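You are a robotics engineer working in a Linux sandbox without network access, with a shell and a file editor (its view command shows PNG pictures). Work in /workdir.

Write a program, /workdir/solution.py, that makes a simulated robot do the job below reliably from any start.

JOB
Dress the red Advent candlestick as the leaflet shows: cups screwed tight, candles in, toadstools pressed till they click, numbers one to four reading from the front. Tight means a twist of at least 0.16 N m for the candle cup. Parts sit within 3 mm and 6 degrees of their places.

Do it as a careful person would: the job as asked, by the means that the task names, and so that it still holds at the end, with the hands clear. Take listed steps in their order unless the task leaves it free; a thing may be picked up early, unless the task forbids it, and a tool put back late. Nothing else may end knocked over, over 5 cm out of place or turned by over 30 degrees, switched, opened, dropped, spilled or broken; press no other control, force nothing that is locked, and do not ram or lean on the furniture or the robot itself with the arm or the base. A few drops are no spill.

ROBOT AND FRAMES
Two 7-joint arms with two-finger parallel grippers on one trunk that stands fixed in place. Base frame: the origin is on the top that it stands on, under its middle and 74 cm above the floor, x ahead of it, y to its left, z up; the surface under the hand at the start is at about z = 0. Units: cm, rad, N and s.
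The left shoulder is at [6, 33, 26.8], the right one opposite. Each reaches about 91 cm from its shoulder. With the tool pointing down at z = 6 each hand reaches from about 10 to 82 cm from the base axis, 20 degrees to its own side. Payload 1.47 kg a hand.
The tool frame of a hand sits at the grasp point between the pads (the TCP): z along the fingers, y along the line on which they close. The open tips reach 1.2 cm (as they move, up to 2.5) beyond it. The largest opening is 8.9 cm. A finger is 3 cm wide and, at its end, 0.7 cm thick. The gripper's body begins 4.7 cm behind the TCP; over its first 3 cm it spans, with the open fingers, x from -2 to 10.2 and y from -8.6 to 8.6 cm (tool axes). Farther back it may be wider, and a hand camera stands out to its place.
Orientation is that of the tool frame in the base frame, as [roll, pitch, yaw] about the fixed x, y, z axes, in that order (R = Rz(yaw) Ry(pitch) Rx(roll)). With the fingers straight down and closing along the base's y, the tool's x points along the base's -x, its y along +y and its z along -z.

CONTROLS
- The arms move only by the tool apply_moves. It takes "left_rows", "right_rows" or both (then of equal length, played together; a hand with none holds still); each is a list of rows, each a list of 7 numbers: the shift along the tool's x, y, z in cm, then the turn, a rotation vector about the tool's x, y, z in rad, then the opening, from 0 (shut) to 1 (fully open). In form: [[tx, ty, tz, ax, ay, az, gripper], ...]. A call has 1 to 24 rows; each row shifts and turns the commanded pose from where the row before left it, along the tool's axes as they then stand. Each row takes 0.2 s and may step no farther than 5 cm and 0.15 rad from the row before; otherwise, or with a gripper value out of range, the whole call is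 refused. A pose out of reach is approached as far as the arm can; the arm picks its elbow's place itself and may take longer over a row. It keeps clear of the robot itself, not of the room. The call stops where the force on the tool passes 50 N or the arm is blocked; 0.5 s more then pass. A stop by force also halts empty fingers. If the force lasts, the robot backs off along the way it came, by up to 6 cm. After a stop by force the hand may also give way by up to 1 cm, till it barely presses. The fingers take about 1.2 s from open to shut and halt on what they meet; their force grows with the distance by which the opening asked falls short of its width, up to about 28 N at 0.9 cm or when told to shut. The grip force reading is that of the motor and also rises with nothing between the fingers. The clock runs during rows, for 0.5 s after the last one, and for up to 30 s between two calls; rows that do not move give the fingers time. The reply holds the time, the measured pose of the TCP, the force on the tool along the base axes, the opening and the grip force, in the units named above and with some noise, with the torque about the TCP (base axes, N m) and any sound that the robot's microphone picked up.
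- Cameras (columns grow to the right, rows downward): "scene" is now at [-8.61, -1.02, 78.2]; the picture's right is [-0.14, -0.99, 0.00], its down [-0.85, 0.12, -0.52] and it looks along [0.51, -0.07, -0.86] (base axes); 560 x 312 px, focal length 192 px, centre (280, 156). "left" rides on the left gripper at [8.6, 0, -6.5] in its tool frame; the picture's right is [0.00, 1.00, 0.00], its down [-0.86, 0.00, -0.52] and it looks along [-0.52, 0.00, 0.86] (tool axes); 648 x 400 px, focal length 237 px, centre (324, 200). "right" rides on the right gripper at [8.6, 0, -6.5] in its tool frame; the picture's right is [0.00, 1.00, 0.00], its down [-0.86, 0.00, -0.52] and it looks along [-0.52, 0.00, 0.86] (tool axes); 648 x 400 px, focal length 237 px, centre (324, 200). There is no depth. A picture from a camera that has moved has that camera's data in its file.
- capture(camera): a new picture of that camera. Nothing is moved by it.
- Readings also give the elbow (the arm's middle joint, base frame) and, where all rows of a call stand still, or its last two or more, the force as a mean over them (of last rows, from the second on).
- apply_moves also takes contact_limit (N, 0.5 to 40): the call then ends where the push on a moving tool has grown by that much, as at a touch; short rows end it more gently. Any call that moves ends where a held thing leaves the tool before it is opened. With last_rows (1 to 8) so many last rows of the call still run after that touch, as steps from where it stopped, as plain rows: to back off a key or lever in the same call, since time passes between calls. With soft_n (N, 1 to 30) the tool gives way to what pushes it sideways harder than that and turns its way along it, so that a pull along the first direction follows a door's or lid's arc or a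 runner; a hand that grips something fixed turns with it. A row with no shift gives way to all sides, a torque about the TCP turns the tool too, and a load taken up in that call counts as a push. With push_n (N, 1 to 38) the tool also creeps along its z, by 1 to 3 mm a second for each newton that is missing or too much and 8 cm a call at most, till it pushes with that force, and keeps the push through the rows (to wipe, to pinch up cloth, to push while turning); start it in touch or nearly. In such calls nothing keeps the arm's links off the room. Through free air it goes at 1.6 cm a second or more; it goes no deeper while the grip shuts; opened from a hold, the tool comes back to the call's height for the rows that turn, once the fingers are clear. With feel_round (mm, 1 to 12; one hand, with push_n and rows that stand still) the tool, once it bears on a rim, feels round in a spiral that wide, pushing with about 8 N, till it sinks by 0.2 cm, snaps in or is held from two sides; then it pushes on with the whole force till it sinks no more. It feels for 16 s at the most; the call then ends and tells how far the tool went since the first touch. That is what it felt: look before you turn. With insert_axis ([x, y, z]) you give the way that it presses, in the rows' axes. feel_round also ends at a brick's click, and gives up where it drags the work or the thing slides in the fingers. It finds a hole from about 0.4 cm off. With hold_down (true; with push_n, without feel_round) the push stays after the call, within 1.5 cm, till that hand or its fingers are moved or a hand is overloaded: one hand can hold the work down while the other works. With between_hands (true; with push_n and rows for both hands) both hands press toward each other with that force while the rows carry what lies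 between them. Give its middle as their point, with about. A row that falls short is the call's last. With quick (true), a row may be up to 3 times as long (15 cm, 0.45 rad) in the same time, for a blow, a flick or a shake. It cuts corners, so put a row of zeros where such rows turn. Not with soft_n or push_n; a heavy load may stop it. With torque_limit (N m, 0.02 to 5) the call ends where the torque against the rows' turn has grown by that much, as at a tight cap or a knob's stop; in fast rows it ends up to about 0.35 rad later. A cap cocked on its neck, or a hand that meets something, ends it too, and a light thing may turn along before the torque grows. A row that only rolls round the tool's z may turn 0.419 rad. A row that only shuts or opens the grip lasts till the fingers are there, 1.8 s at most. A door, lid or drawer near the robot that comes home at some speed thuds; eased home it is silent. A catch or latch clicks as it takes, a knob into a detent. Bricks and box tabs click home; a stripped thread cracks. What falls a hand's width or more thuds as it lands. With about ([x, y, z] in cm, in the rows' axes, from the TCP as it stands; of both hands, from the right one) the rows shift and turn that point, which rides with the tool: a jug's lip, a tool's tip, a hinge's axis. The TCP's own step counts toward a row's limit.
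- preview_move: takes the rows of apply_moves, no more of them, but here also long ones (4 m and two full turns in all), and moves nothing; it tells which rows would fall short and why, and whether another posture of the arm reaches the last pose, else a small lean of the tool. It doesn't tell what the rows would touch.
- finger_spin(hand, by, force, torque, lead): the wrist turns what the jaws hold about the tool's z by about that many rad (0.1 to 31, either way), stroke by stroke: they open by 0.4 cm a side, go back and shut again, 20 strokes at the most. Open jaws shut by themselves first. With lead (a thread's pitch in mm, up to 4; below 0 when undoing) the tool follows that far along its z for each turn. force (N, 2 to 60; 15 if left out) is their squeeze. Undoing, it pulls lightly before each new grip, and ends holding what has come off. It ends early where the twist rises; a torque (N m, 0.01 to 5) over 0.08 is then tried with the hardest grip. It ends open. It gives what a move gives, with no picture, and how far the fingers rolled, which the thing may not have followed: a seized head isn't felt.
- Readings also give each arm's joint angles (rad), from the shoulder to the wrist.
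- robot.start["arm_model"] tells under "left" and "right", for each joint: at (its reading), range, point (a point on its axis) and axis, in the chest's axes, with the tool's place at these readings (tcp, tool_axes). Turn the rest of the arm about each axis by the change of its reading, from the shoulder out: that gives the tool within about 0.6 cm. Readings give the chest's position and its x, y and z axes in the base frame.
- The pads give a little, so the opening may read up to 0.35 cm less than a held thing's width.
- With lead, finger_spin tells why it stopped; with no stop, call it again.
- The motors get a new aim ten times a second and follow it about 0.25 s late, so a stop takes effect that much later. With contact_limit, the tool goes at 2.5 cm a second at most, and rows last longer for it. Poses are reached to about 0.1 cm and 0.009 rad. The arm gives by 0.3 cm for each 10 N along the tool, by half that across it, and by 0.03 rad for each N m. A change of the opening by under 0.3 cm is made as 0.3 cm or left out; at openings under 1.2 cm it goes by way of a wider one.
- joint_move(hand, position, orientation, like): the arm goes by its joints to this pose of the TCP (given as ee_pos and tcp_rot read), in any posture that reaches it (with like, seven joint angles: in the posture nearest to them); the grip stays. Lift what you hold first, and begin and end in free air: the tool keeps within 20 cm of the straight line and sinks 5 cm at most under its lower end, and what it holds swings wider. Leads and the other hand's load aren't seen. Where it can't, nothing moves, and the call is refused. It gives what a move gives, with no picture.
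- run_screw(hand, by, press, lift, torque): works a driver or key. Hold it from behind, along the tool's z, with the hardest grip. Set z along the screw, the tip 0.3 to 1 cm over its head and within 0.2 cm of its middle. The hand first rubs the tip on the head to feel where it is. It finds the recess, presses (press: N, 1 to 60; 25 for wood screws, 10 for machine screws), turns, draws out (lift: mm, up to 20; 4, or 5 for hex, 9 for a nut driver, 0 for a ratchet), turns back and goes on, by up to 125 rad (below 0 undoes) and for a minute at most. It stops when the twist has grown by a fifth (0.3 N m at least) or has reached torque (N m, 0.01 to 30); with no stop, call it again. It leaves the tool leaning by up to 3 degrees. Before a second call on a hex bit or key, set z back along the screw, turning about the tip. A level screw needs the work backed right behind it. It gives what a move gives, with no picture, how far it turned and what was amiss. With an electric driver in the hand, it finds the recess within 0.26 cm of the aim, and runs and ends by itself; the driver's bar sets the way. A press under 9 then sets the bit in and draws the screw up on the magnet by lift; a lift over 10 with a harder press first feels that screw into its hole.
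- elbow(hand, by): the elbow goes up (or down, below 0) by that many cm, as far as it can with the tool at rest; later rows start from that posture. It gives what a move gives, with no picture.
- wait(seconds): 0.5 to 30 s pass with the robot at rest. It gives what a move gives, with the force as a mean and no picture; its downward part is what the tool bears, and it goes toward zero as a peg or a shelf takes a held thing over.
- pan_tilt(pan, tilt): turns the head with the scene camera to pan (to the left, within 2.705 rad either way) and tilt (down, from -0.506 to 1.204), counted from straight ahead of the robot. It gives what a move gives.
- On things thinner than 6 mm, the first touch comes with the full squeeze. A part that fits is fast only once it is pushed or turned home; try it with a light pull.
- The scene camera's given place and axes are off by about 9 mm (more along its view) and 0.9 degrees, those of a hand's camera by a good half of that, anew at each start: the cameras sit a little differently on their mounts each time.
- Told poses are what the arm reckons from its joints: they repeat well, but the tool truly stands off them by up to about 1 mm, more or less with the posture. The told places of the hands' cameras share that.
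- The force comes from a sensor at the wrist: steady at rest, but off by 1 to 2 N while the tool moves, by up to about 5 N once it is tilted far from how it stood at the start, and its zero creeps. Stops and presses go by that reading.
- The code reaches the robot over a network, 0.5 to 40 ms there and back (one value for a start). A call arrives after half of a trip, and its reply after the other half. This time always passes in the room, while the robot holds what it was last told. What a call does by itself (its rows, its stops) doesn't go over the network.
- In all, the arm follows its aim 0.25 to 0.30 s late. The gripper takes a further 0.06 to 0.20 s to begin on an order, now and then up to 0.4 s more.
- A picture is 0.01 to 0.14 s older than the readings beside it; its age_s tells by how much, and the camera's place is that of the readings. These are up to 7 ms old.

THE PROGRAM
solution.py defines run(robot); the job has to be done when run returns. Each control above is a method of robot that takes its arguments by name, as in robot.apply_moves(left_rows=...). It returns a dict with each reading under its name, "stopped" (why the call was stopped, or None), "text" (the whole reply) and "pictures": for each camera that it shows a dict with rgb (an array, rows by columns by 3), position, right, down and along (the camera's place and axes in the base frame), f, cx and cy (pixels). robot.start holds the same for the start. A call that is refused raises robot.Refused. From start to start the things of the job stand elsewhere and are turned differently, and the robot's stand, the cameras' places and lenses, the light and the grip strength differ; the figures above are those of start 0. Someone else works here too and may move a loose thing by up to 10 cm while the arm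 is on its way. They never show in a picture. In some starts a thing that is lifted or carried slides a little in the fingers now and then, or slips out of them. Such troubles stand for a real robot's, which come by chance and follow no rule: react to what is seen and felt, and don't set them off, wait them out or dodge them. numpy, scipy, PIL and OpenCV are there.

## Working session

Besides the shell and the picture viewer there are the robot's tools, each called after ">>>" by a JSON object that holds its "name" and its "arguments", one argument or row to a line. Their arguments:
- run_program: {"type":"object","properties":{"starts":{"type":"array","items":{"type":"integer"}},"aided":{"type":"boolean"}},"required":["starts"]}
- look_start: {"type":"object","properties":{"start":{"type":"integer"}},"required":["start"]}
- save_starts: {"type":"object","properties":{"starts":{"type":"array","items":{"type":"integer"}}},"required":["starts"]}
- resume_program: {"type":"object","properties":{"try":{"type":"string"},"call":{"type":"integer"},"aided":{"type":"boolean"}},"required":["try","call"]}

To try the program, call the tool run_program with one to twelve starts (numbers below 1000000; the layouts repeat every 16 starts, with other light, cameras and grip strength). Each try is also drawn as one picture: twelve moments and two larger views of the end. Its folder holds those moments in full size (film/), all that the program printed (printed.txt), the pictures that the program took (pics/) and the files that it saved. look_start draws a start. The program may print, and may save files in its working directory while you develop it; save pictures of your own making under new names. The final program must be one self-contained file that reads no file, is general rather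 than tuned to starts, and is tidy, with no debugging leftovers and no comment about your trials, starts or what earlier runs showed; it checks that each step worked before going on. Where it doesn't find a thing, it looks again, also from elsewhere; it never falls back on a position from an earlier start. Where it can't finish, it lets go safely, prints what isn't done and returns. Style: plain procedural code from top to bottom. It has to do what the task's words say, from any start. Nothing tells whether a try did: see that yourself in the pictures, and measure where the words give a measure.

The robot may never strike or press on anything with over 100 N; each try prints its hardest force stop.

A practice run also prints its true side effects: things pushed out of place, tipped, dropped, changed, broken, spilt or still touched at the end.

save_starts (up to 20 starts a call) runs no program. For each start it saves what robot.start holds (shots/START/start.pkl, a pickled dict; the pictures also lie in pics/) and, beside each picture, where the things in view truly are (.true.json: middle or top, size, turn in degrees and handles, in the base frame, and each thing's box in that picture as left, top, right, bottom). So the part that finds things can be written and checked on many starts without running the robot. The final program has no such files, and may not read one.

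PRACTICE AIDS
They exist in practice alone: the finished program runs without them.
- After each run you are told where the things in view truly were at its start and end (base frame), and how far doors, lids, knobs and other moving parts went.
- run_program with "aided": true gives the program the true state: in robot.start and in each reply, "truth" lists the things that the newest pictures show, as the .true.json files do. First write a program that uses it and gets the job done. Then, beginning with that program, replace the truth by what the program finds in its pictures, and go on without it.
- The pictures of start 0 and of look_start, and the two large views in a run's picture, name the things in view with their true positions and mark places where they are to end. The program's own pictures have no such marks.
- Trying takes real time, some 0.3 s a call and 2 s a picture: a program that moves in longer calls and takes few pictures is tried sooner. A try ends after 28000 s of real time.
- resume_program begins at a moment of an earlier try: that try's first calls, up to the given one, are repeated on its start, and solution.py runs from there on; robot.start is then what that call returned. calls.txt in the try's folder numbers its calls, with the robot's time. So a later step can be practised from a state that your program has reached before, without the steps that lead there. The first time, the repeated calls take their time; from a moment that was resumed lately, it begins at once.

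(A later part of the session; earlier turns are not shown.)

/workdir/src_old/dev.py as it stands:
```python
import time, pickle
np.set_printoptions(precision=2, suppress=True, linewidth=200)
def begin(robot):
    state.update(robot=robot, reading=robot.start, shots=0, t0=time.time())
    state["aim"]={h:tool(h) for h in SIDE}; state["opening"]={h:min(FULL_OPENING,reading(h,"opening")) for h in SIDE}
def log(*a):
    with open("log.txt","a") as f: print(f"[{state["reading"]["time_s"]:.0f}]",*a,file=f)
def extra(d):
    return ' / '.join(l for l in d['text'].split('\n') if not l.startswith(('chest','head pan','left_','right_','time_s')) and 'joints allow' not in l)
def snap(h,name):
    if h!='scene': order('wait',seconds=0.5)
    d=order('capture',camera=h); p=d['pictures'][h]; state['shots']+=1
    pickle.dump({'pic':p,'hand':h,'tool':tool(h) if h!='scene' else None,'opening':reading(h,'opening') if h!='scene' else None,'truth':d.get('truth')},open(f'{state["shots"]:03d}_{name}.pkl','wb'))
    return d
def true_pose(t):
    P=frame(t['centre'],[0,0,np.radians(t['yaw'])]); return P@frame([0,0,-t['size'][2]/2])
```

```bash
cd /workdir && cat mk.sh && cat ed.py && wc -l src/*.py && cat src/1_head.py src/5_move.py
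```

```text
#!/bin/sh
cd /workdir; cat src/[1-9]_*.py "$@" > solution.py; python -m pyflakes solution.py 2>/dev/null | head; python -c "import ast;ast.parse(open('solution.py').read())"; wc -l solution.py
def sub(f,a,b):
    f='/workdir/src/'+{1:'1_head',2:'2_shapes',3:'3_see',4:'4_spot',5:'5_move',6:'6_look',7:'7_work',0:'dev'}[f]+'.py'
    s=open(f).read(); assert s.count(a)==1,(f,a,s.count(a)); open(f,'w').write(s.replace(a,b))
def fn(f,name,text):
    import re
    f='/workdir/src/'+{1:'1_head',2:'2_shapes',3:'3_see',4:'4_spot',5:'5_move',6:'6_look',7:'7_work',0:'dev'}[f]+'.py'
    s=open(f).read(); m=re.search(r'^def '+name+r'\(.*?(?=\n\n\n\S|\Z)',s,re.S|re.M); assert m,name
    end=m.end(); text=text.strip('\n')
    if not text: end+=3
    open(f,'w').write(s[:m.start()]+text+('\n' if m.end()==len(s) else '')+s[end:])
  116 src/1_head.py
  141 src/2_shapes.py
  209 src/3_see.py
  130 src/4_spot.py
  219 src/5_move.py
  127 src/6_look.py
  380 src/7_work.py
   64 src/dev.py
    3 src/x_only.py
   15 src/x_probe.py
   11 src/x_survey.py
 1415 total
"""Dresses the Advent candlestick in the leaflet's order: cups, toadstools, numbers, candles.

Lengths are in cm, poses are 4 x 4 matrices in the base frame. A part's frame has its origin
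in the middle of its lower end and z up its axis. The trough's frame lies in the middle of
its top, with x to the right and y to the back, as seen from its front.
Things are found by matching their outlines to the edges in the pictures.
"""
import cv2
import numpy as np
from scipy.ndimage import gaussian_filter1d
from scipy.optimize import linear_sum_assignment
from scipy.spatial.transform import Rotation

SIDE = {"left": 1, "right": -1}
FULL_OPENING = 8.88
ELBOW_OUT = [1.4, -0.6, -0.9, 2.3, -0.6, 1.3, 0.0]
UP = np.array([0.0, 0.0, 1.0])
FINGERS_DOWN = np.diag([-1.0, 1.0, -1.0, 1.0])

BOARD_TOP, BOARD_HALF = 0.94, np.array([17, 43])
TROUGH_HEIGHT, TROUGH_HALF = 3.16, np.array([17, 5])
STUDS = [(x, 2.0) for x in (-12.6, -4.2, 4.2, 12.6)]
HOLES = [(x, -1.2) for x in (-8.4, 0.0, 8.4)]
SLOTS = [(x, -3.0) for x in (-12.6, -4.2, 4.2, 12.6)]
NUMBERS = ("number one", "number two", "number three", "number four")
JOBS = [*(("cup", s) for s in STUDS), *(("toadstool", h) for h in HOLES), *zip(NUMBERS, SLOTS),
        *(("candle", s) for s in STUDS)]
SEATED, TIGHT = 0.06, 0.24
HARDEST_PRESS = 39
NO_ROOM = -15

# A part stands "foot" above the board, hidden up to "holder", or lies at one of its "tilts". The fingers take it
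# where it is "width" wide, their tips "tips" above its lower end; when it lies, at "waist", where it is "girth" wide.
# Above the trough's top, its lower end meets the socket at "mouth", is let go at "rest" and ends at "home".
PARTS = {
    "cup": dict(length=3.74, foot=0.0, holder=0.0, tilts=(102, 60), width=3.05, tips=1.85, waist=1.47, girth=4.0,
                mouth=1.1, rest=0.38, home=0.0),
    "toadstool": dict(length=5.05, foot=0.2, holder=1.38, tilts=(92, 73), width=2.95, tips=1.8, waist=3.6, girth=2.95,
                      mouth=0.0, rest=-1.2, home=-1.2),
    "candle": dict(length=11.93, foot=0.0, holder=1.7, tilts=(90,), width=2.2, tips=7.6, waist=7.0, girth=2.2,
                   mouth=3.74, rest=1.58, home=1.58),
    **{number: dict(length=6.1, foot=0.2, holder=1.45, tilts=(90, -90), width=0.6, tips=2.4, waist=1.55, girth=3.0,
                    mouth=0.0, rest=-1.2, home=-1.2) for number in NUMBERS},
}

# Bounds on the logarithms of red over green and of green over blue, with the board taken for grey,
# and the share of a part that has to lie within them.
COLOURS = {"cup": ((-0.1, 0.6), (0.8, 9), 0.3), "toadstool": ((0.9, -9), (9, 9), 0.55),
           "candle": ((-0.3, -0.3), (0.3, 0.7), 0.4)}

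state = {}


# ---------------------------------------------------------------- poses

def frame(place=(0, 0, 0), turn=(0, 0, 0)):
    """The pose with this place and this rotation vector."""
    pose = np.eye(4)
    pose[:3, :3] = Rotation.from_rotvec(np.array(turn, float)).as_matrix()
    pose[:3, 3] = place
    return pose


def inverse(pose):
    return np.linalg.inv(pose)


def carry(pose, points):
    return np.asarray(points, float) @ pose[:3, :3].T + pose[:3, 3]


def shifted(pose, by):
    pose = pose.copy()
    pose[:3, 3] += by
    return pose


def raised(pose, by):
    return shifted(pose, by * UP)


def turn_of(pose):
    return Rotation.from_matrix(pose[:3, :3]).as_rotvec()


def bearing(v):
    return np.arctan2(v[1], v[0])


def unit(v):
    return v / (np.linalg.norm(v, axis=-1, keepdims=True) + 1e-12)


def upright(pose):
    return pose[2, 2] > 0.9


def tool_pose(place, heading, lean=0.0, roll=0.0):
    """Fingers down, the camera looking along heading; lean swings the fingers away from the camera."""
    pose = frame(place)
    pose[:3, :3] = Rotation.from_euler("ZXY", [heading, roll, -lean]).as_matrix()
    return pose @ FINGERS_DOWN


def tool_angles(pose):
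    heading, roll, lean = Rotation.from_matrix((pose @ FINGERS_DOWN)[:3, :3]).as_euler("ZXY")
    return np.array([heading, -lean, roll])


def lattice(xs, ys, zs):
    return np.stack(np.meshgrid(xs, ys, zs), -1).reshape(-1, 3).astype(float)


def grid(reach, step):
    ticks = np.arange(-reach, reach + 0.001, step)
    return lattice(ticks, ticks, [0])


# ---------------------------------------------------------------- moving the arms

def order(name, **arguments):
    reply = getattr(state["robot"], name)(**arguments)
    if "left_ee_pos" in reply:
        state["reading"] = reply
    if any(sound in reply["text"].partition("heard")[2] for sound in ("snap", "click")):
        state["clicked"] = True
    return reply


def reading(hand, name):
    return state["reading"][hand + "_" + name]


def tool(hand):
    pose = frame(reading(hand, "ee_pos"))
    pose[:3, :3] = Rotation.from_euler("xyz", reading(hand, "tcp_rot")).as_matrix()
    return pose


def azimuth(hand, pose):
    """Direction from the shoulder to the wrist."""
    return bearing(carry(pose, [0, 0, -20]) - [6, 33 * SIDE[hand], 0])


def wrist_angle(hand, pose):
    """About where the last joint stands with the tool in this pose and the elbow up."""
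    return (SIDE[hand] * (tool_angles(pose)[0] - azimuth(hand, pose))) % (2 * np.pi) - np.pi


def unwound(hand, pose, joint):
    """The tool's angles, with the heading counted through as the last joint sees it."""
    angles = tool_angles(pose)
    expected = azimuth(hand, pose) + SIDE[hand] * (np.pi + joint)
    angles[0] += 2 * np.pi * np.round((expected - angles[0]) / (2 * np.pi))
    return angles


def rows_through(start, poses, opening):
    rows = []
    for pose in poses:
        step = inverse(start) @ pose
        rows.append([*step[:3, 3].tolist(), *turn_of(step).tolist(), float(opening / FULL_OPENING)])
        start = pose
    return rows


def line(start, end, step=3.0):
    turn = turn_of(inverse(start) @ end)
    way = end[:3, 3] - start[:3, 3]
    count = int(max(1, np.ceil(np.linalg.norm(way) / step), np.ceil(np.linalg.norm(turn) / 0.12)))
    return [shifted(start, way * k / count) @ frame(turn=turn * k / count) for k in range(1, count + 1)]


def sweep(hand, start, end):
    """Poses from start to end that turn the way the wrist can go."""
    first = unwound(hand, start, reading(hand, "joint angles")[6])
    turn = unwound(hand, end, wrist_angle(hand, end)) - first
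    way = end[:3, 3] - start[:3, 3]
    count = int(max(1, np.ceil(np.linalg.norm(way) / 4.4), np.ceil(np.linalg.norm(turn) / 0.125)))
    return [tool_pose(start[:3, 3] + way * k / count, *(first + turn * k / count)) for k in range(1, count + 1)]


def follow(hand, poses, opening=None, **options):
    """Leads the tool through the poses. Returns the reply of the last call made."""
    if opening is not None:
        state["opening"][hand] = opening
    while poses:
        part = (line(state["aim"][hand], poses[0], 4.9)[:-1] + poses)
        part, poses = part[:24], part[24:]
        rows = rows_through(state["aim"][hand], part, state["opening"][hand])
        reply = order("apply_moves", **{hand + "_rows": rows}, **options)
        if reply["stopped"] or "push_n" in options or not arrived(hand, part[-1]):
            state["aim"][hand] = tool(hand)
        else:
            off = inverse(part[-1]) @ tool(hand)
            state["aim"][hand] = part[-1] @ frame(0.4 * off[:3, 3], 0.4 * turn_of(off))
        if reply["stopped"]:
            break
    return reply


def move(hand, pose, step=3.0, **options):
    return follow(hand, line(state["aim"][hand], pose, step), **options)


def rise(hand, by):
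    return move(hand, raised(state["aim"][hand], by), 1.5)


def hold_still(hand, **options):
    return follow(hand, [state["aim"][hand]] * 3, **options)


def set_fingers(hand, opening):
    state["opening"][hand] = opening
    return order("apply_moves", **{hand + "_rows": [[0, 0, 0, 0, 0, 0, float(opening / FULL_OPENING)]]})


def arrived(hand, pose):
    miss = inverse(pose) @ tool(hand)
    return np.linalg.norm(miss[:3, 3]) < 0.4 and np.linalg.norm(turn_of(miss)) < 0.04


def settle_at(hand, pose):
    """Corrects the tool's place until it stands over the pose to about half a millimetre."""
    for _ in range(4):
        reply = follow(hand, line(state["aim"][hand], pose) + [pose])
        if reply["stopped"] or np.linalg.norm((tool(hand) - pose)[:2, 3]) < 0.05 and arrived(hand, pose):
            break
    return arrived(hand, pose)


def holding(hand):
    return state["load"] is not None and reading(hand, "opening") > 0.5 * state["load"]["width"]


# ---------------------------------------------------------------- keeping clear

def socket_pose(socket, height, angle=0.0):
    return state["trough"] @ frame([*socket, height], angle * UP)


def placed_parts():
    return [{"kind": kind, "pose": socket_pose(socket, PARTS[kind]["home"])} for kind, socket in state["placed"]]


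def obstacles(but=None):
    """Points on everything that stands on the board."""
    things = [{"kind": "trough", "pose": state["trough"]}, *state["holders"], *state["loose"], *placed_parts()]
    return np.concatenate([bulk(thing["kind"], thing["pose"]) for thing in things if thing is not but])


def clearance(pose, boxes, points):
    """How far boxes in the tool frame stay from the points and from the leaflet behind the board."""
    local = carry(inverse(pose), points)
    local = local[((local > boxes[:, 0].min(0) - 3) & (local < boxes[:, 1].max(0) + 3)).all(1), None]
    x, _, z = carry(inverse(state["board"]) @ pose, box_corners(boxes).reshape(-1, 3)).T
    behind = (BOARD_HALF[0] + 3 + 0.25 * z - x)[z < 30]
    return min(np.maximum(boxes[:, 0] - local, local - boxes[:, 1]).max(2).min(initial=3), behind.min(initial=3))


def lowest(pose, boxes):
    return carry(pose, box_corners(boxes))[..., 2].min()


def loaded_hand(hand, opening=None):
    """The hand's boxes, with one more round what it holds and the way that this may slide."""
    boxes = hand_boxes(max(reading(hand, "opening"), opening or 0))
    if not holding(hand):
        return boxes
    points = bulk(state["load"]["kind"], state["load"]["pose"])
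    points = np.r_[points, points - 1.8 * state["load"]["pose"][:3, 2]]
    return np.r_[boxes, [[points.min(0), points.max(0)]]]


def route(hand, goal, opening=None):
    """Up, across and down to the goal, as low as lets the hand and its load pass over everything."""
    start, boxes, points = state["aim"][hand], loaded_hand(hand, opening), obstacles()
    for height in np.arange(min(start[2, 3], goal[2, 3], 40), 42, 1.5):
        over_start, over_goal = (raised(p, max(0, height - p[2, 3])) for p in (start, goal))
        across = sweep(hand, over_start, over_goal)
        if all(lowest(p, boxes) > BOARD_TOP + 1.5 and clearance(p, boxes, points) > 1.4 for p in [over_start] + across):
            break
    up = line(start, over_start) + [over_start] if height > start[2, 3] + 0.01 else []
    down = [over_goal] + line(over_goal, goal) if height > goal[2, 3] + 0.01 else []
    return up + across + down


def reachable(hand, poses):
    poses = poses[::-1][::len(poses) // 24 + 1][::-1]
    rows = rows_through(state["aim"][hand], poses, state["opening"][hand])
    return "fall short" not in order("preview_move", **{hand + "_rows": rows})["text"]


def park(hand):
    """Takes the hand out to its side with the elbow outward, a posture that leaves room and reaches close in too."""
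    rest = tool_pose([27, 50 * SIDE[hand], 31], 0.85 * np.pi * SIDE[hand])
    if not reachable(hand, route(hand, rest)):
        x, _, z = state["aim"][hand][:3, 3]
        follow(hand, route(hand, shifted(state["aim"][hand], [max(0, 30 - x), 0, max(0, 30 - z)])))
    follow(hand, route(hand, rest))
    try:
        order("joint_move", hand=hand, position=rest[:3, 3].tolist(), like=ELBOW_OUT,
              orientation=Rotation.from_matrix(rest[:3, :3]).as_euler("xyz").tolist())
    except state["robot"].Refused:
        pass
    state["aim"][hand] = tool(hand)
    if arrived(hand, rest):
        state["parked"].add(hand)


def go(hand, goals, above=0.0, opening=None):
    """Goes to stand above the first of the goals that is in reach. Returns that goal, or None."""
    for other in set(SIDE) - state["parked"] - {hand}:
        park(other)
    for last_try in (False, True):
        for goal in goals[:10]:
            poses = route(hand, raised(goal, above), opening)
            if reachable(hand, poses + [goal]):
                state["parked"].discard(hand)
                if follow(hand, poses, opening)["stopped"]:
                    return None
                if arrived(hand, poses[-1]):
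                    return goal
        if last_try or not goals or hand in state["parked"]:
            return None
        park(hand)


def ease(hand, pose, opening, points):
    """How good a place this is for the hand: much room, and the wrist well within its range. Below NO_ROOM it is none."""
    boxes = hand_boxes(opening)
    room = min(clearance(pose, boxes, points), lowest(pose, boxes[:4]) - BOARD_TOP - 0.5, 1.2)
    wrist = abs(wrist_angle(hand, pose))
    return room - 3 * (room < 0.12) - 4 * (room < 0) - 20 * (room < -0.3) - 0.1 * wrist - 3 * max(0, wrist - 2.3)
```

```bash
cd /workdir && cat src/7_work.py
```

```text
# ---------------------------------------------------------------- choosing a grasp

def upright_grasps(kind, pose):
    spec = PARTS[kind]
    place = carry(pose, (spec["tips"] + fingertip(spec["width"])) * UP)
    headings = bearing(pose[:3, 0]) + np.radians(np.arange(0, 360, 180 if kind in NUMBERS else 15))
    return [{"pose": tool_pose(place, heading), "width": spec["width"], "direct": True} for heading in headings]


def leaning_grasp(kind, pose, lean):
    """Takes a lying part with the fingers leaning toward its lower end, so that it can be stood up."""
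    spec = PARTS[kind]
    waist = carry(pose, spec["waist"] * UP)
    corner = np.append(waist[:2], max(waist[2] - 1.1, ground(waist) + 0.15))
    grasp = tool_pose(corner, bearing(pose[:3, 2]), -lean) @ frame([1.5, 0, -fingertip(spec["girth"])])
    return {"pose": grasp, "width": spec["girth"], "direct": True}


def pinch(kind, pose, share, turn):
    """Takes a lying part from straight above at a share of its length, only to lay it somewhere else."""
    place = carry(pose, share * PARTS[kind]["length"] * UP)
    grasp = tool_pose(np.append(place[:2], max(place[2] - 0.7, ground(place) + 0.15)), bearing(pose[:3, 2]) + turn)
    x, y, _ = carry(inverse(grasp) @ pose, surface(kind)).T
    near, far = y[abs(x) < 1.5].min(), y[abs(x) < 1.5].max()
    return {"pose": grasp @ frame([0, (near + far) / 2, -fingertip(min(far - near, 8))]), "width": far - near, "direct": False}


def grasps(kind, pose):
    if upright(pose):
        return upright_grasps(kind, pose)
    pinches = [(share, turn) for share in (0.29, 0.5, 0.7) for turn in (0, np.pi)]
    pinches += [(0.5, turn) for turn in (np.pi / 2, -np.pi / 2) if PARTS[kind]["length"] < 7]
    return [leaning_grasp(kind, pose, lean) for lean in np.radians([45, 55, 35])] + [pinch(kind, pose, *p) for p in pinches]


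def placings(hand, socket, load, points):
    """The poses of the tool that set its load in the socket, each after its ease, the easiest first."""
    angles = np.radians(np.arange(0, 1 if load["kind"] in NUMBERS else 360, 15))
    poses = [socket_pose(socket, PARTS[load["kind"]]["rest"], angle) @ inverse(load["pose"]) for angle in angles]
    return sorted(((ease(hand, pose, load["width"] + 1.2, points), pose) for pose in poses), key=lambda pair: -pair[0])


def ranked_grasps(hand, part, socket):
    """The grasps that leave room for the hand both here and at the socket, the best first."""
    points, found = obstacles(part), grasps(part["kind"], part["pose"])
    for index, grasp in enumerate(found):
        score = ease(hand, grasp["pose"], grasp["width"] + 1.2, points)
        if not grasp["direct"]:
            score -= 3
        elif part["kind"] in NUMBERS or not upright(part["pose"]):
            load = {"kind": part["kind"], "pose": inverse(grasp["pose"]) @ part["pose"], "width": grasp["width"]}
            score = min(score, placings(hand, socket, load, points)[0][0]) + 0.1 * score
        failures = sum(abs(grasp["pose"] - pose).max() < 0.4 for pose in state["failed grasps"])
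        grasp.update(index=index, score=score - 4 * failures)
    return sorted((grasp for grasp in found if grasp["score"] > NO_ROOM), key=lambda grasp: -grasp["score"])


def easiest_part(kind, socket):
    def merit(part):
        found = ranked_grasps(hands_for(part["pose"][:3, 3])[0], part, socket)
        away = np.linalg.norm((part["pose"] - state["trough"])[:3, 3])
        return (found[0]["score"] if found else NO_ROOM) + 3 * upright(part["pose"]) - 0.05 * away

    parts = [part for part in state["loose"] if part["kind"] == kind]
    if not parts:
        raise RuntimeError(f"no {kind} is to be found")
    return max(parts, key=merit)


# ---------------------------------------------------------------- picking up and putting down

def approach(part, socket):
    """Brings a hand over the part. Returns the hand and its grasp, or two None."""
    for hand in sorted(hands_for(part["pose"][:3, 3]), key=lambda hand: state["out of reach"].count((hand, socket))):
        found = ranked_grasps(hand, part, socket)
        opening = min(FULL_OPENING, 3 + max((grasp["width"] for grasp in found), default=0))
        goal = go(hand, [grasp["pose"] for grasp in found], 5, opening)
        if goal is not None:
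            return hand, next(grasp for grasp in found if grasp["pose"] is goal)
    return None, None


def pick(hand, part, grasp):
    """Takes the part and lifts it, if it still is where it was seen."""
    kind, width = part["kind"], grasp["width"]
    view = look(hand)
    now = fitted(kind, part["pose"], [view], 0.2)
    if now["match"] < 0.25 or np.linalg.norm(middle(kind, now["pose"]) - middle(kind, part["pose"])) > 0.5:
        state["refuted"].append(part)
        return False
    pose = fitted(kind, part["pose"], part["views"] + [view], 0)["pose"]
    goal = grasps(kind, pose)[grasp["index"]]["pose"]
    set_fingers(hand, width + (2 if ease(hand, goal, width + 2, obstacles()) > 0 else 1.2))
    settle_at(hand, raised(goal, 5))
    if not move(hand, goal, 0.3, contact_limit=4)["stopped"] and settle_at(hand, goal):
        held = inverse(tool(hand)) @ pose
        set_fingers(hand, 0)
        hold_still(hand)
        if abs(reading(hand, "opening") - width + 0.1) < (0.5 if grasp["direct"] else 0.4 * width):
            held[1, 3] *= not grasp["direct"]
            state["load"] = {"hand": hand, "kind": kind, "pose": held, "width": reading(hand, "opening"), "origin": pose}
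            move(hand, raised(state["aim"][hand], 3), 0.5)
            if holding(hand):
                return True
    state["failed grasps"].append(goal)
    let_go(hand, width + 1.2)
    return False


def let_go(hand, opening):
    set_fingers(hand, min(opening, FULL_OPENING))
    state["load"] = None
    move(hand, raised(state["aim"][hand], 5), 0.7)


def put_down(hand, poses):
    """Sets the load down in the first of these poses that is in reach, or else right under the hand."""
    load = state["load"]
    if holding(hand):
        go(hand, [pose @ inverse(load["pose"]) for pose in poses], 3)
    if holding(hand):
        lowest_end = bulk(load["kind"], tool(hand) @ load["pose"])[:, 2].min()
        move(hand, raised(state["aim"][hand], -lowest_end), 0.2, contact_limit=3)
    let_go(hand, load["width"] + 1.2)


def free_places(hand):
    """Poses on the board in which the load would lie in the open and could be stood up from, the best first."""
    load, points = state["load"], obstacles()
    spots = carry(state["board"], lattice(np.arange(-10, 8.1, 2), np.arange(-10, 36.1, 2) * SIDE[hand], [0]))
    room = np.linalg.norm(spots[:, None, :2] - points[:, :2], axis=2).min(1)
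    origin, places = load["origin"], []
    centre = np.append(middle(load["kind"], origin)[:2], bulk(load["kind"], origin)[:, 2].min())
    for spot in spots[np.argsort(-room)[:24:3]]:
        for turn in np.radians(np.arange(0, 360, 30)):
            pose = frame(spot, turn * UP) @ frame(-centre) @ origin
            grasp = leaning_grasp(load["kind"], pose, np.pi / 4)
            score = ease(hand, grasp["pose"], grasp["width"] + 3, points)
            score += ease(hand, pose @ inverse(load["pose"]), load["width"] + 1.2, points)
            apart = np.linalg.norm(bulk(load["kind"], pose)[::4, None, :2] - points[::3, :2], axis=2).min()
            places.append((score + min(apart, 4), pose))
    return [pose for _, pose in sorted(places, key=lambda place: -place[0])]


# ---------------------------------------------------------------- setting a part in its socket

def track_load(hand, view):
    """Sees how far a cup or a toadstool has slid between the fingers."""
    load, here = state["load"], tool(hand)
    pose = best_shift(load["kind"], [here @ load["pose"]], [view], np.outer(np.arange(-2.2, 0.31, 0.1), UP))
    spread = [0.01, 0.03, 0.3, 0.003, 0.005, 0] if load["pose"][2, 2] < -0.98 else [0.1, 0.03, 0.1, 0.01, 0.005, 0.01]
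    pose = refine(load["kind"], pose, [view], spread, (4, 3, 2, 1.5), here)
    if match(load["kind"], pose, [view]) > 0.3:
        load["pose"] = inverse(here) @ pose


def load_in_trough(hand):
    return inverse(state["trough"]) @ tool(hand) @ state["load"]["pose"]


def depth_of_load(hand):
    """How far below the socket's mouth the load's lower end has come."""
    return PARTS[state["load"]["kind"]]["mouth"] - load_in_trough(hand)[2, 3]


def lower(hand, point, start, step):
    """Lowers the load over a point of the trough, from start above the mouth, until it bears. Returns its depth."""
    load = state["load"]
    spec, angle = PARTS[load["kind"]], 0 if load["kind"] in NUMBERS else bearing(load_in_trough(hand)[:3, 0])
    top, bottom = (socket_pose(point, height, angle) @ inverse(load["pose"]) for height in (spec["mouth"] + start, spec["rest"] - 0.5))
    settle_at(hand, top)
    if holding(hand):
        move(hand, bottom, step, contact_limit=3)
    return depth_of_load(hand)


def feel_for(hand, socket, start):
    """Touches down beside the socket to gauge the load's length, then round the socket until the load sinks in."""
    load = state["load"]
    load["pose"] = load["pose"] @ frame(lower(hand, np.add(socket, [0, -0.85]), start, 0.1) * UP)
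    heading = tool_angles(inverse(state["trough"]) @ tool(hand))[0]
    offsets = sorted(lattice(np.arange(-3, 4), np.arange(-2, 3), [0]), key=lambda offset: np.hypot(offset[0], 2.1 * offset[1]))
    for offset in carry(frame(turn=heading * UP), 0.12 * np.array(offsets[:21])):
        if not holding(hand):
            break
        rise(hand, 0.4)
        if lower(hand, socket + offset[:2], 0.4, 0.1) > 0.08:
            onward = shifted(state["aim"][hand], -2.6 * state["trough"][:3, 2])
            move(hand, onward, 0.12, contact_limit=9 if load["kind"] == "toadstool" else 4)
            if depth_of_load(hand) > 0.35:
                return True
    return False


def press(hand, depth):
    """Pushes square to the trough until it clicks or the hand has gone this deep: harder and harder, at last with a
    wiggle. The arm gives aslant under the load, so it is steered back to its line and away from any side force."""
    start, up, unloaded = tool(hand), state["trough"][:3, 2], np.array(reading(hand, "contact_force"))
    aim, aside, wiggle = state["aim"][hand], np.zeros(2), [*circle(0, 0, 0.45, 10)] * 2 + [np.zeros(2)] * 5
    for _ in range(50):
        force, sunk = reading(hand, "contact_force") - unloaded, (start - tool(hand))[:3, 3] @ up
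        if state["clicked"] or sunk > depth or not wiggle:
            break
        spare = HARDEST_PRESS - np.linalg.norm(force)
        if spare < 5:
            aside = wiggle.pop()
        miss = inverse(tool(hand)) @ shifted(start, state["trough"][:3, :3] @ [*aside, -sunk])
        step = 0.012 * (force - up * (force @ up)) - up * min(0.015 * spare, 0.12)
        onward = shifted(aim @ frame(0.5 * miss[:3, 3], 0.5 * turn_of(miss)), step)
        stopped = order("apply_moves", **{hand + "_rows": rows_through(aim, [onward], state["opening"][hand])})["stopped"]
        aim = tool(hand) if stopped else onward
    state["aim"][hand] = aim
    move(hand, tool(hand), 0.4)


def insert(hand, socket):
    """Carries the load to the socket and sets it in. Tells whether it went in; the fingers stay shut."""
    load = state["load"]
    kind, spec = load["kind"], PARTS[load["kind"]]
    state["clicked"] = False
    for attempt in range(3):
        goals = [pose for score, pose in placings(hand, socket, load, obstacles()) if score > NO_ROOM]
        above = spec["mouth"] - spec["rest"] + (2 if kind == "toadstool" else 2.6) + attempt
        if go(hand, goals[3 * attempt:] + goals[:3 * attempt], above) is None:
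            state["out of reach"] += [(hand, socket)] * holding(hand)
            return False
        view = look(hand)
        if holding(hand) and track_trough(view, socket, {"kind": kind, "pose": tool(hand) @ load["pose"]}):
            start = 0.9 if kind in ("cup", "toadstool") else 2.2
            if kind in ("cup", "toadstool"):
                track_load(hand, view)
            if kind != "toadstool":
                if lower(hand, socket, start, 0.17) > 0.5:
                    return holding(hand)
                rise(hand, start)
            if holding(hand) and feel_for(hand, socket, start):
                if kind == "toadstool":
                    press(hand, 1.6 - depth_of_load(hand))
                return holding(hand)
        if not holding(hand):
            break
        rise(hand, 3)
    return False


def stands_in(kind, socket, views):
    pose = best_shift(kind, [socket_pose(socket, PARTS[kind]["rest"])], views, np.outer(np.arange(-0.3, 0.91, 0.15), UP), 1.0)
    return fitted(kind, pose, views, 0)["match"] > 0.3


def sits(hand, kind, socket):
    """Whether the part is seen to stand in its socket, from where the hand is or else from all round."""
    view, pose = look(hand), socket_pose(socket, PARTS[kind]["rest"])
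    track_trough(view, socket, {"kind": kind, "pose": pose})
    if stands_in(kind, socket, [view]) or state["clicked"]:
        return True
    state["placed"].append((kind, socket))
    views = survey(hand, pose[:3, 3])["views"]
    state["placed"].pop()
    return stands_in(kind, socket, views + [view])


# ---------------------------------------------------------------- making a part fast

def stand_over(hand, socket, height, opening, turns):
    """Goes to stand square over a socket, with room to turn by these angles. Returns the pose 3 cm lower."""
    points = obstacles()
    poses = [socket_pose(socket, height, angle) @ FINGERS_DOWN for angle in np.radians(np.arange(0, 360, 15))]
    poses.sort(key=lambda pose: -min(ease(hand, pose @ frame(turn=turn * UP), opening, points) for turn in turns))
    goal = go(hand, poses, 3, opening)
    if goal is None:
        raise RuntimeError("a socket is out of reach")
    settle_at(hand, goal @ frame(-3 * UP))
    return goal


def spin(hand, by, torque):
    """Turns the cup on by this angle at most. Tells whether the twist has risen to the torque."""
    reply = order("finger_spin", hand=hand, by=by, force=20, torque=torque, lead=1.0)
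    state["aim"][hand] = tool(hand)
    return "rose to the torque" in reply["text"]


def screw_tight(hand, socket):
    """Runs the cup down to its seat, then tightens it by a short turn, which can't swing the light trough far."""
    spec = PARTS["cup"]
    height = spec["rest"] + spec["tips"] + fingertip(spec["width"])
    goal = stand_over(hand, socket, height, spec["width"] + 1.6, np.linspace(0, 2.4, 9))
    if move(hand, goal, 0.3, contact_limit=4)["stopped"]:
        rise(hand, 4)
        return False
    settle_at(hand, goal)
    set_fingers(hand, 0)
    hold_still(hand, push_n=3)
    tight = any(spin(hand, 31, SEATED) for _ in range(3)) and spin(hand, 0.7, TIGHT)
    let_go(hand, spec["width"] + 2)
    return tight


def press_home(hand, socket):
    """Unless the toadstool has clicked already, presses on its cap with the shut fingers."""
    if not state["clicked"]:
        spec = PARTS["toadstool"]
        goal = stand_over(hand, socket, spec["home"] + spec["length"] + fingertip(0) + 1, 0, [0])
        move(hand, goal @ frame(1.2 * UP), 0.17, contact_limit=3)
        press(hand, 1.35)
        rise(hand, 4)
    return state["clicked"]


# ---------------------------------------------------------------- the job

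def bring(part, socket):
    """One try to set a part in the socket. Returns the hand if it sits there, and where to look for the part if not."""
    hand, grasp = approach(part, socket)
    state["loose"] = [other for other in state["loose"] if other is not part]
    if hand is None or not pick(hand, part, grasp):
        return None, middle(part["kind"], part["pose"])
    load = state["load"]
    if not grasp["direct"]:
        put_down(hand, free_places(hand))
    elif insert(hand, socket):
        let_go(hand, load["width"] + 1.2)
        if sits(hand, part["kind"], socket):
            return hand, None
    else:
        put_down(hand, [load["origin"]])
    return None, tool(hand)[:3, 3]


def fit_part(kind, socket):
    near = carry(state["board"], [0, 29 if kind in ("cup", "candle") else -29, 0])
    for _ in range(8):
        search(kind, near)
        hand, near = bring(easiest_part(kind, socket), socket)
        if hand is not None:
            fasten = {"cup": screw_tight, "toadstool": press_home}.get(kind)
            if fasten is not None and not any(fasten(hand, socket) for _ in range(4)):
                break
            state["placed"].append((kind, socket))
            return
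    raise RuntimeError(f"the {kind} does not go home")


def inspect():
    """Looks the trough over from all round. A sign or a candle that is not seen in it no longer counts as placed."""
    targets = carry(state["trough"], [[-6, 0, 4], [6, 0, 4], [-6, 0, 4], [6, 0, 4]])
    views = look_around(hands_for(state["trough"][:3, 3])[0], targets, 29, [-0.1] * 4)
    for kind, socket in JOBS:
        pose = socket_pose(socket, PARTS[kind]["home"])
        if kind in (*NUMBERS, "candle") and max((fitted(kind, pose, [view], 0.4)["match"] for view in views), default=1) < 0.0:
            state["placed"].remove((kind, socket))


def run(robot):
    state.update(robot=robot, reading=robot.start, mount={name: np.eye(4) for name in (*SIDE, "scene")}, parked=set(),
                 load=None, loose=[], refuted=[], holders=[], placed=[], board=frame([100, 0, 0]), trough=frame([0, 0, -50]))
    state.update({"out of reach": [], "failed grasps": []})
    state.update(aim={hand: tool(hand) for hand in SIDE}, opening={hand: FULL_OPENING for hand in SIDE})
    try:
        for hand in SIDE:
            park(hand)
        take_stock()
        for _ in range(2):
            for kind, socket in JOBS:
                if (kind, socket) not in state["placed"]:
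                    fit_part(kind, socket)
            inspect()
            if len(state["placed"]) == len(JOBS):
                break
    except (RuntimeError, robot.Refused) as trouble:
        print("Stopped:", trouble)
    if state["load"] is not None:
        put_down(state["load"]["hand"], [state["load"]["origin"]])
    for hand in set(SIDE) - state["parked"]:
        park(hand)
    undone = [kind for kind, socket in JOBS if (kind, socket) not in state["placed"]]
    print("Not done: " + ", ".join(undone) if undone else "The candlestick is dressed.")
```

```bash
cd /workdir && cat src/6_look.py src/dev.py
```

```text
# ---------------------------------------------------------------- looking

def look(name):
    order("wait", seconds=0.5)
    view = view_of(order("capture", camera=name)["pictures"][name], name)
    if name not in SIDE:
        return view
    return without(view, carry(tool(name), box_corners(hand_boxes(reading(name, "opening"))[4:])))


def look_from(hand, target, heading, distance, lean=0.0, opening=FULL_OPENING):
    """A picture of the target with the camera looking along about this heading; None if the arm can't get there."""
    boxes, points, goals = hand_boxes(opening), obstacles(), []
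    for turn in (0, 0.3, -0.3, 0.6, -0.6):
        for away in (distance, distance + 4, distance + 8):
            pose = tool_pose(target, heading + turn, lean) @ frame(away * np.array([0.517, 0, -0.856]) - [8.6, 0, -6.5])
            if abs(wrist_angle(hand, pose)) < 2.6 and clearance(pose, boxes, points) > 1.8:
                goals.append(pose)
                break
    return None if go(hand, goals, opening=opening) is None else look(hand)


def look_around(hand, targets, distance, leans):
    """Pictures of the targets in turn, from sides that go once round the wrist's range."""
    stops = list(zip(targets, leans, np.radians(np.linspace(65, 295, len(targets)))))
    if reading(hand, "joint angles")[6] > 0:
        stops.reverse()
    views = [look_from(hand, target, azimuth(hand, frame(target)) + SIDE[hand] * angle, distance, lean)
             for target, lean, angle in stops]
    return [view for view in views if view is not None]


def look_from_above(pan):
    """Finds the trough and the board roughly, from the head, with the hands out of the way."""
    for hand in set(SIDE) - state["parked"]:
        park(hand)
    order("pan_tilt", pan=pan, tilt=1.1)
    view = look("scene")
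    state["trough"] = trough_in(view)
    state["board"] = board_in(view, state["trough"])


def find_trough(hand):
    """Measures the trough's pose, and the hand's camera with it. The board's place is corrected alike."""
    for distance, pan in ((24, 0.3), (28, -0.3), (32, 0.0)):
        targets = carry(state["trough"], [[-6, 0, 0], [6, 0, 0], [-6, 0, 0], [6, 0, 0]])
        views = look_around(hand, targets, distance, (-0.3, 0.0, -0.3, -0.1))
        trough = calibrate(hand, views, state["trough"]) if views else None
        if trough is not None:
            state.update(trough=trough, board=shifted(state["board"], (trough - state["trough"])[:3, 3] * [1, 1, 0]))
            return
        look_from_above(pan)
    raise RuntimeError(f"the {hand} camera does not make out the trough")


def trough_round(view, socket, reach, degrees):
    """The trough's pose, with the socket within reach of where it was and turned about it by one of the degrees."""
    poses = [socket_pose(socket, 0, angle) @ frame(-np.append(socket, 0)) for angle in np.radians(degrees)]
    pose = best_shift("trough", poses, [view], grid(reach, 0.3), 2.5)
    for spread, reaches in (([0.5, 0.5, 0.3, 0.03, 0.03, 0.03], (6, 4, 3, 2)), ([0.1, 0.1, 0.1, 0.01, 0.01, 0.01], (1.5, 1.5))):
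        pose = refine("trough", pose, [view], spread, reaches, pose @ frame([*socket, 0]))
    return pose


def track_trough(view, socket, hiding):
    """Brings the trough's pose up to date, as it may shift, turn or rock. Tells whether the picture shows it."""
    view = without(view, [bulk(part["kind"], part["pose"]) for part in [*placed_parts(), hiding]])
    poses = [trough_round(view, socket, 0, [0]), trough_round(view, socket, 0.9, range(-4, 5, 2))]
    scores = [match("trough", pose, [view], 0.12) for pose in poses]
    if max(scores) < 0.7:
        poses.append(trough_round(view, socket, 11, range(-30, 31, 3)))
        scores.append(match("trough", poses[-1], [view], 0.25))
    if max(scores) > 0.55:
        state["trough"] = poses[np.argmax(scores)]
    return max(scores) > 0.55


def survey(hand, place):
    centre = np.append(place[:2], ground(place))
    return {"views": look_around(hand, [centre + 2 * UP] * 4, 27, [-0.15] * 4), "centre": centre}


def hands_for(place):
    """Both hands, the nearer one first."""
    return ("left", "right") if place[1] > state["board"][1, 3] else ("right", "left")


def level_cameras():
    """Takes out the height error that a sagging trough leaves in the cameras: the cups stand on the board."""
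    cups = [part["pose"] for part in state["loose"] if part["kind"] == "cup" and upright(part["pose"])]
    error = np.median([cup[2, 3] - BOARD_TOP for cup in cups] or [0])
    for hand in SIDE:
        state["mount"][hand][:3, 3] += error * np.array([0, -0.52, 0.86])
    for thing in state["loose"] + state["holders"]:
        thing["pose"] = raised(thing["pose"], -error)
    state["trough"] = raised(state["trough"], -error)


def take_stock():
    """Finds the trough, the board and all the parts on it."""
    look_from_above(0.0)
    surveys = []
    for hand in SIDE:
        find_trough(hand)
        surveys.append(survey(hand, carry(state["board"], [-1, 29 * SIDE[hand], 0])))
    surveys = [each for each in surveys if each["views"]]
    find_holders(surveys)
    find_parts(surveys)
    level_cameras()
    state["holders"] += [{"kind": HOLDERS[part["kind"]], "pose": frame([*part["pose"][:2, 3], BOARD_TOP])}
                         for part in state["loose"] if part["kind"] in HOLDERS and upright(part["pose"])]


def search(kind, near):
    """Looks for the missing parts: round this place first, then all over the board and the table before it."""
    places = [near] + [carry(state["board"], [x, y, 0]) for x in (0, -15) for y in (0, 29, -29)]
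    for lenience in (0.0, 0.08):
        for place in places:
            for hand in hands_for(place):
                if kind not in missing():
                    return
                seen = survey(hand, place)
                if len(seen["views"]) > 1:
                    find_parts([seen], lenience)
                    break


import time, pickle, sys, traceback
np.set_printoptions(precision=2, suppress=True, linewidth=220)
def log(*a):
    with open("log.txt","a") as f: print(f"[{state['reading']['time_s']:.0f} #{state.get('calls',0)}]",*a,file=f)
def extra(d):
    return ' / '.join(l for l in d['text'].split('\n') if not l.startswith(('chest','head pan','left_','right_','time_s','stops so far')) and 'joints allow' not in l).replace('the force on the tool changed by as much as was asked','CONTACT').split('; the commanded pose')[0]
def slim(v):
    if isinstance(v,list): return [slim(x) for x in v]
    if isinstance(v,dict): return {a:slim(b) for a,b in v.items() if a!='views'}
    return v
_order=order
def order(name,**k):
    d=_order(name,**k); state['calls']=state.get('calls',0)+1
    if name=='capture':
        h=k['camera']; n=state['shots']=state.get('shots',0)+1; who=[f.name for f in traceback.extract_stack()[:-1] if f.name not in('look','look_from','<listcomp>','look_around','wrapped')][-1]
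        pickle.dump({'pic':d['pictures'][h],'hand':h,'tool':tool(h) if h!='scene' else None,'opening':reading(h,'opening') if h!='scene' else None,'truth':d.get('truth'),'state':{a:slim(state.get(a)) for a in ('mount','board','trough','loose','load','placed','holders')}},open(f'{n:03d}_{who}_{h}.pkl','wb'))
        state['shot']=n
    elif name=='preview_move':
        if 'fall short' in d['text']: log('      preview',list(k)[0][0],d['text'][:200].replace('\n',' '))
    elif name not in ('wait','pan_tilt'):
        h=k.get('hand') or ('left' if 'left_rows' in k else 'right'); o={a:b for a,b in k.items() if 'rows' not in a and a not in('hand','position','orientation','like','insert_axis')}
        F=np.array(reading(h,'contact_force'))
        if name=='joint_move' and not extra(d): pass
        elif (extra(d) and not ('CONTACT' in extra(d) and 'heard' not in extra(d) and 'lower' in [f.name for f in traceback.extract_stack()])) or name!='apply_moves' or 'push_n' in o or np.linalg.norm(F)>(14 if 'press' in [f.name for f in traceback.extract_stack()] else 6): log('      ',name[:6],h[0],o,np.array(reading(h,'ee_pos')),'F',F,np.degrees(tool_angles(tool(h))).round(1),'op',reading(h,'opening'),'q7',reading(h,'joint angles')[6],extra(d)[:230])
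    if d.get('truth'): state['truth']=d['truth']
    return d
def true_near(p):
    T=[t for t in state.get('truth') or [] if 'trough' not in t['name']]
    if not T: return ''
    t=min(T,key=lambda t:np.linalg.norm(p-t['centre'])); return f"T:{t['name'][-10:]} d={t['centre']-p} tilt={t['tilt']} yaw={t['yaw']}"
def centre_of(kind,pose): return carry(pose,UP*{'cup':1.87,'toadstool':2.52,'candle':5.97}.get(kind,3.05))
def tilt_of(pose): return round(float(np.degrees(np.arccos(min(1,pose[2,2])))),1)
def wrap(name,before=None,after=None):
    f=globals()[name]
    def wrapped(*a,**k):
        if before: log(name,*before(*a,**k))
        r=f(*a,**k)
        if after: log('  ',name,'->',*after(r,*a,**k))
        return r
    globals()[name]=wrapped
def show(p): return f"{p['kind']} m={p['match']:.2f} {p['pose'][:3,3]} tilt={tilt_of(p['pose'])} "+true_near(centre_of(p['kind'],p['pose']))
wrap('fit_part',lambda k,s:('=====',k,s))
wrap('find_trough',None,lambda r,h:(h,state['trough'][:3,3],np.degrees([bearing(state['trough'][:3,0]),*state['trough'][2,:2]]),state['mount'][h][:3,3]))
wrap('find_parts',None,lambda r,*a:('missing',missing(),' '.join(f"{p['kind'][-3:]}{'' if upright(p['pose']) else 'L'}{p['match']:.2f}" for p in state['loose'])))
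wrap('approach',None,lambda r,p,s:(r[0],r[1] and (r[1]['index'],r[1]['direct'],round(float(r[1]['score']),2),round(float(r[1]['width']),2)),p['pose'][:3,3]))
wrap('level_cameras',None,lambda r:(state['trough'][:3,3],))
wrap('pick',None,lambda r,h,p,s:(r,h,'op',reading(h,'opening'),'angles',np.degrees(tool_angles(tool(h))).round(),state['load'] and state['load']['pose'][:3,3]))
wrap('track_trough',None,lambda r,v,s,h:(r,'shot',state['shot'],socket_pose(s,0)[:3,3],np.degrees([bearing(state['trough'][:3,0]),*state['trough'][2,:2]])))
wrap('track_load',None,lambda r,h,v:(state['load']['pose'][:3,3],show({'kind':state['load']['kind'],'pose':tool(h)@state['load']['pose'],'match':match(state['load']['kind'],tool(h)@state['load']['pose'],[v])})))
wrap('lower',None,lambda r,h,s,*f:('%.2f'%r,'off',load_in_trough(h)[:2,3]-s,'F',reading(h,'contact_force'),np.degrees(tool_angles(tool(h))).round()))
for n in ('insert','sits','screw_tight','press_home','put_down','feel_for'): wrap(n,None,lambda r,*a:(r,))
_fitted=fitted
def fitted(*a,**k):
    r=_fitted(*a,**k); who=traceback.extract_stack()[-2].name
    if who=='<genexpr>' and traceback.extract_stack()[-3].name=='inspect': log('     inspect',show(r),'moved',(r['pose']-a[1])[:3,3])
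    if who in ('pick','stands_in'): log('     fitted',who,'shot',state['shot'],show(r),'moved',(r['pose']-a[1])[:3,3],(inverse(state['trough'])@r['pose'])[:3,3] if who!='pick' else '')
    return r
_run=run
def run(robot):
    try: _run(robot)
    except Exception: log(traceback.format_exc()); raise
    log('END',[(t['name'],t['centre'],t['tilt']) for t in state.get('truth') or []][:0])
```

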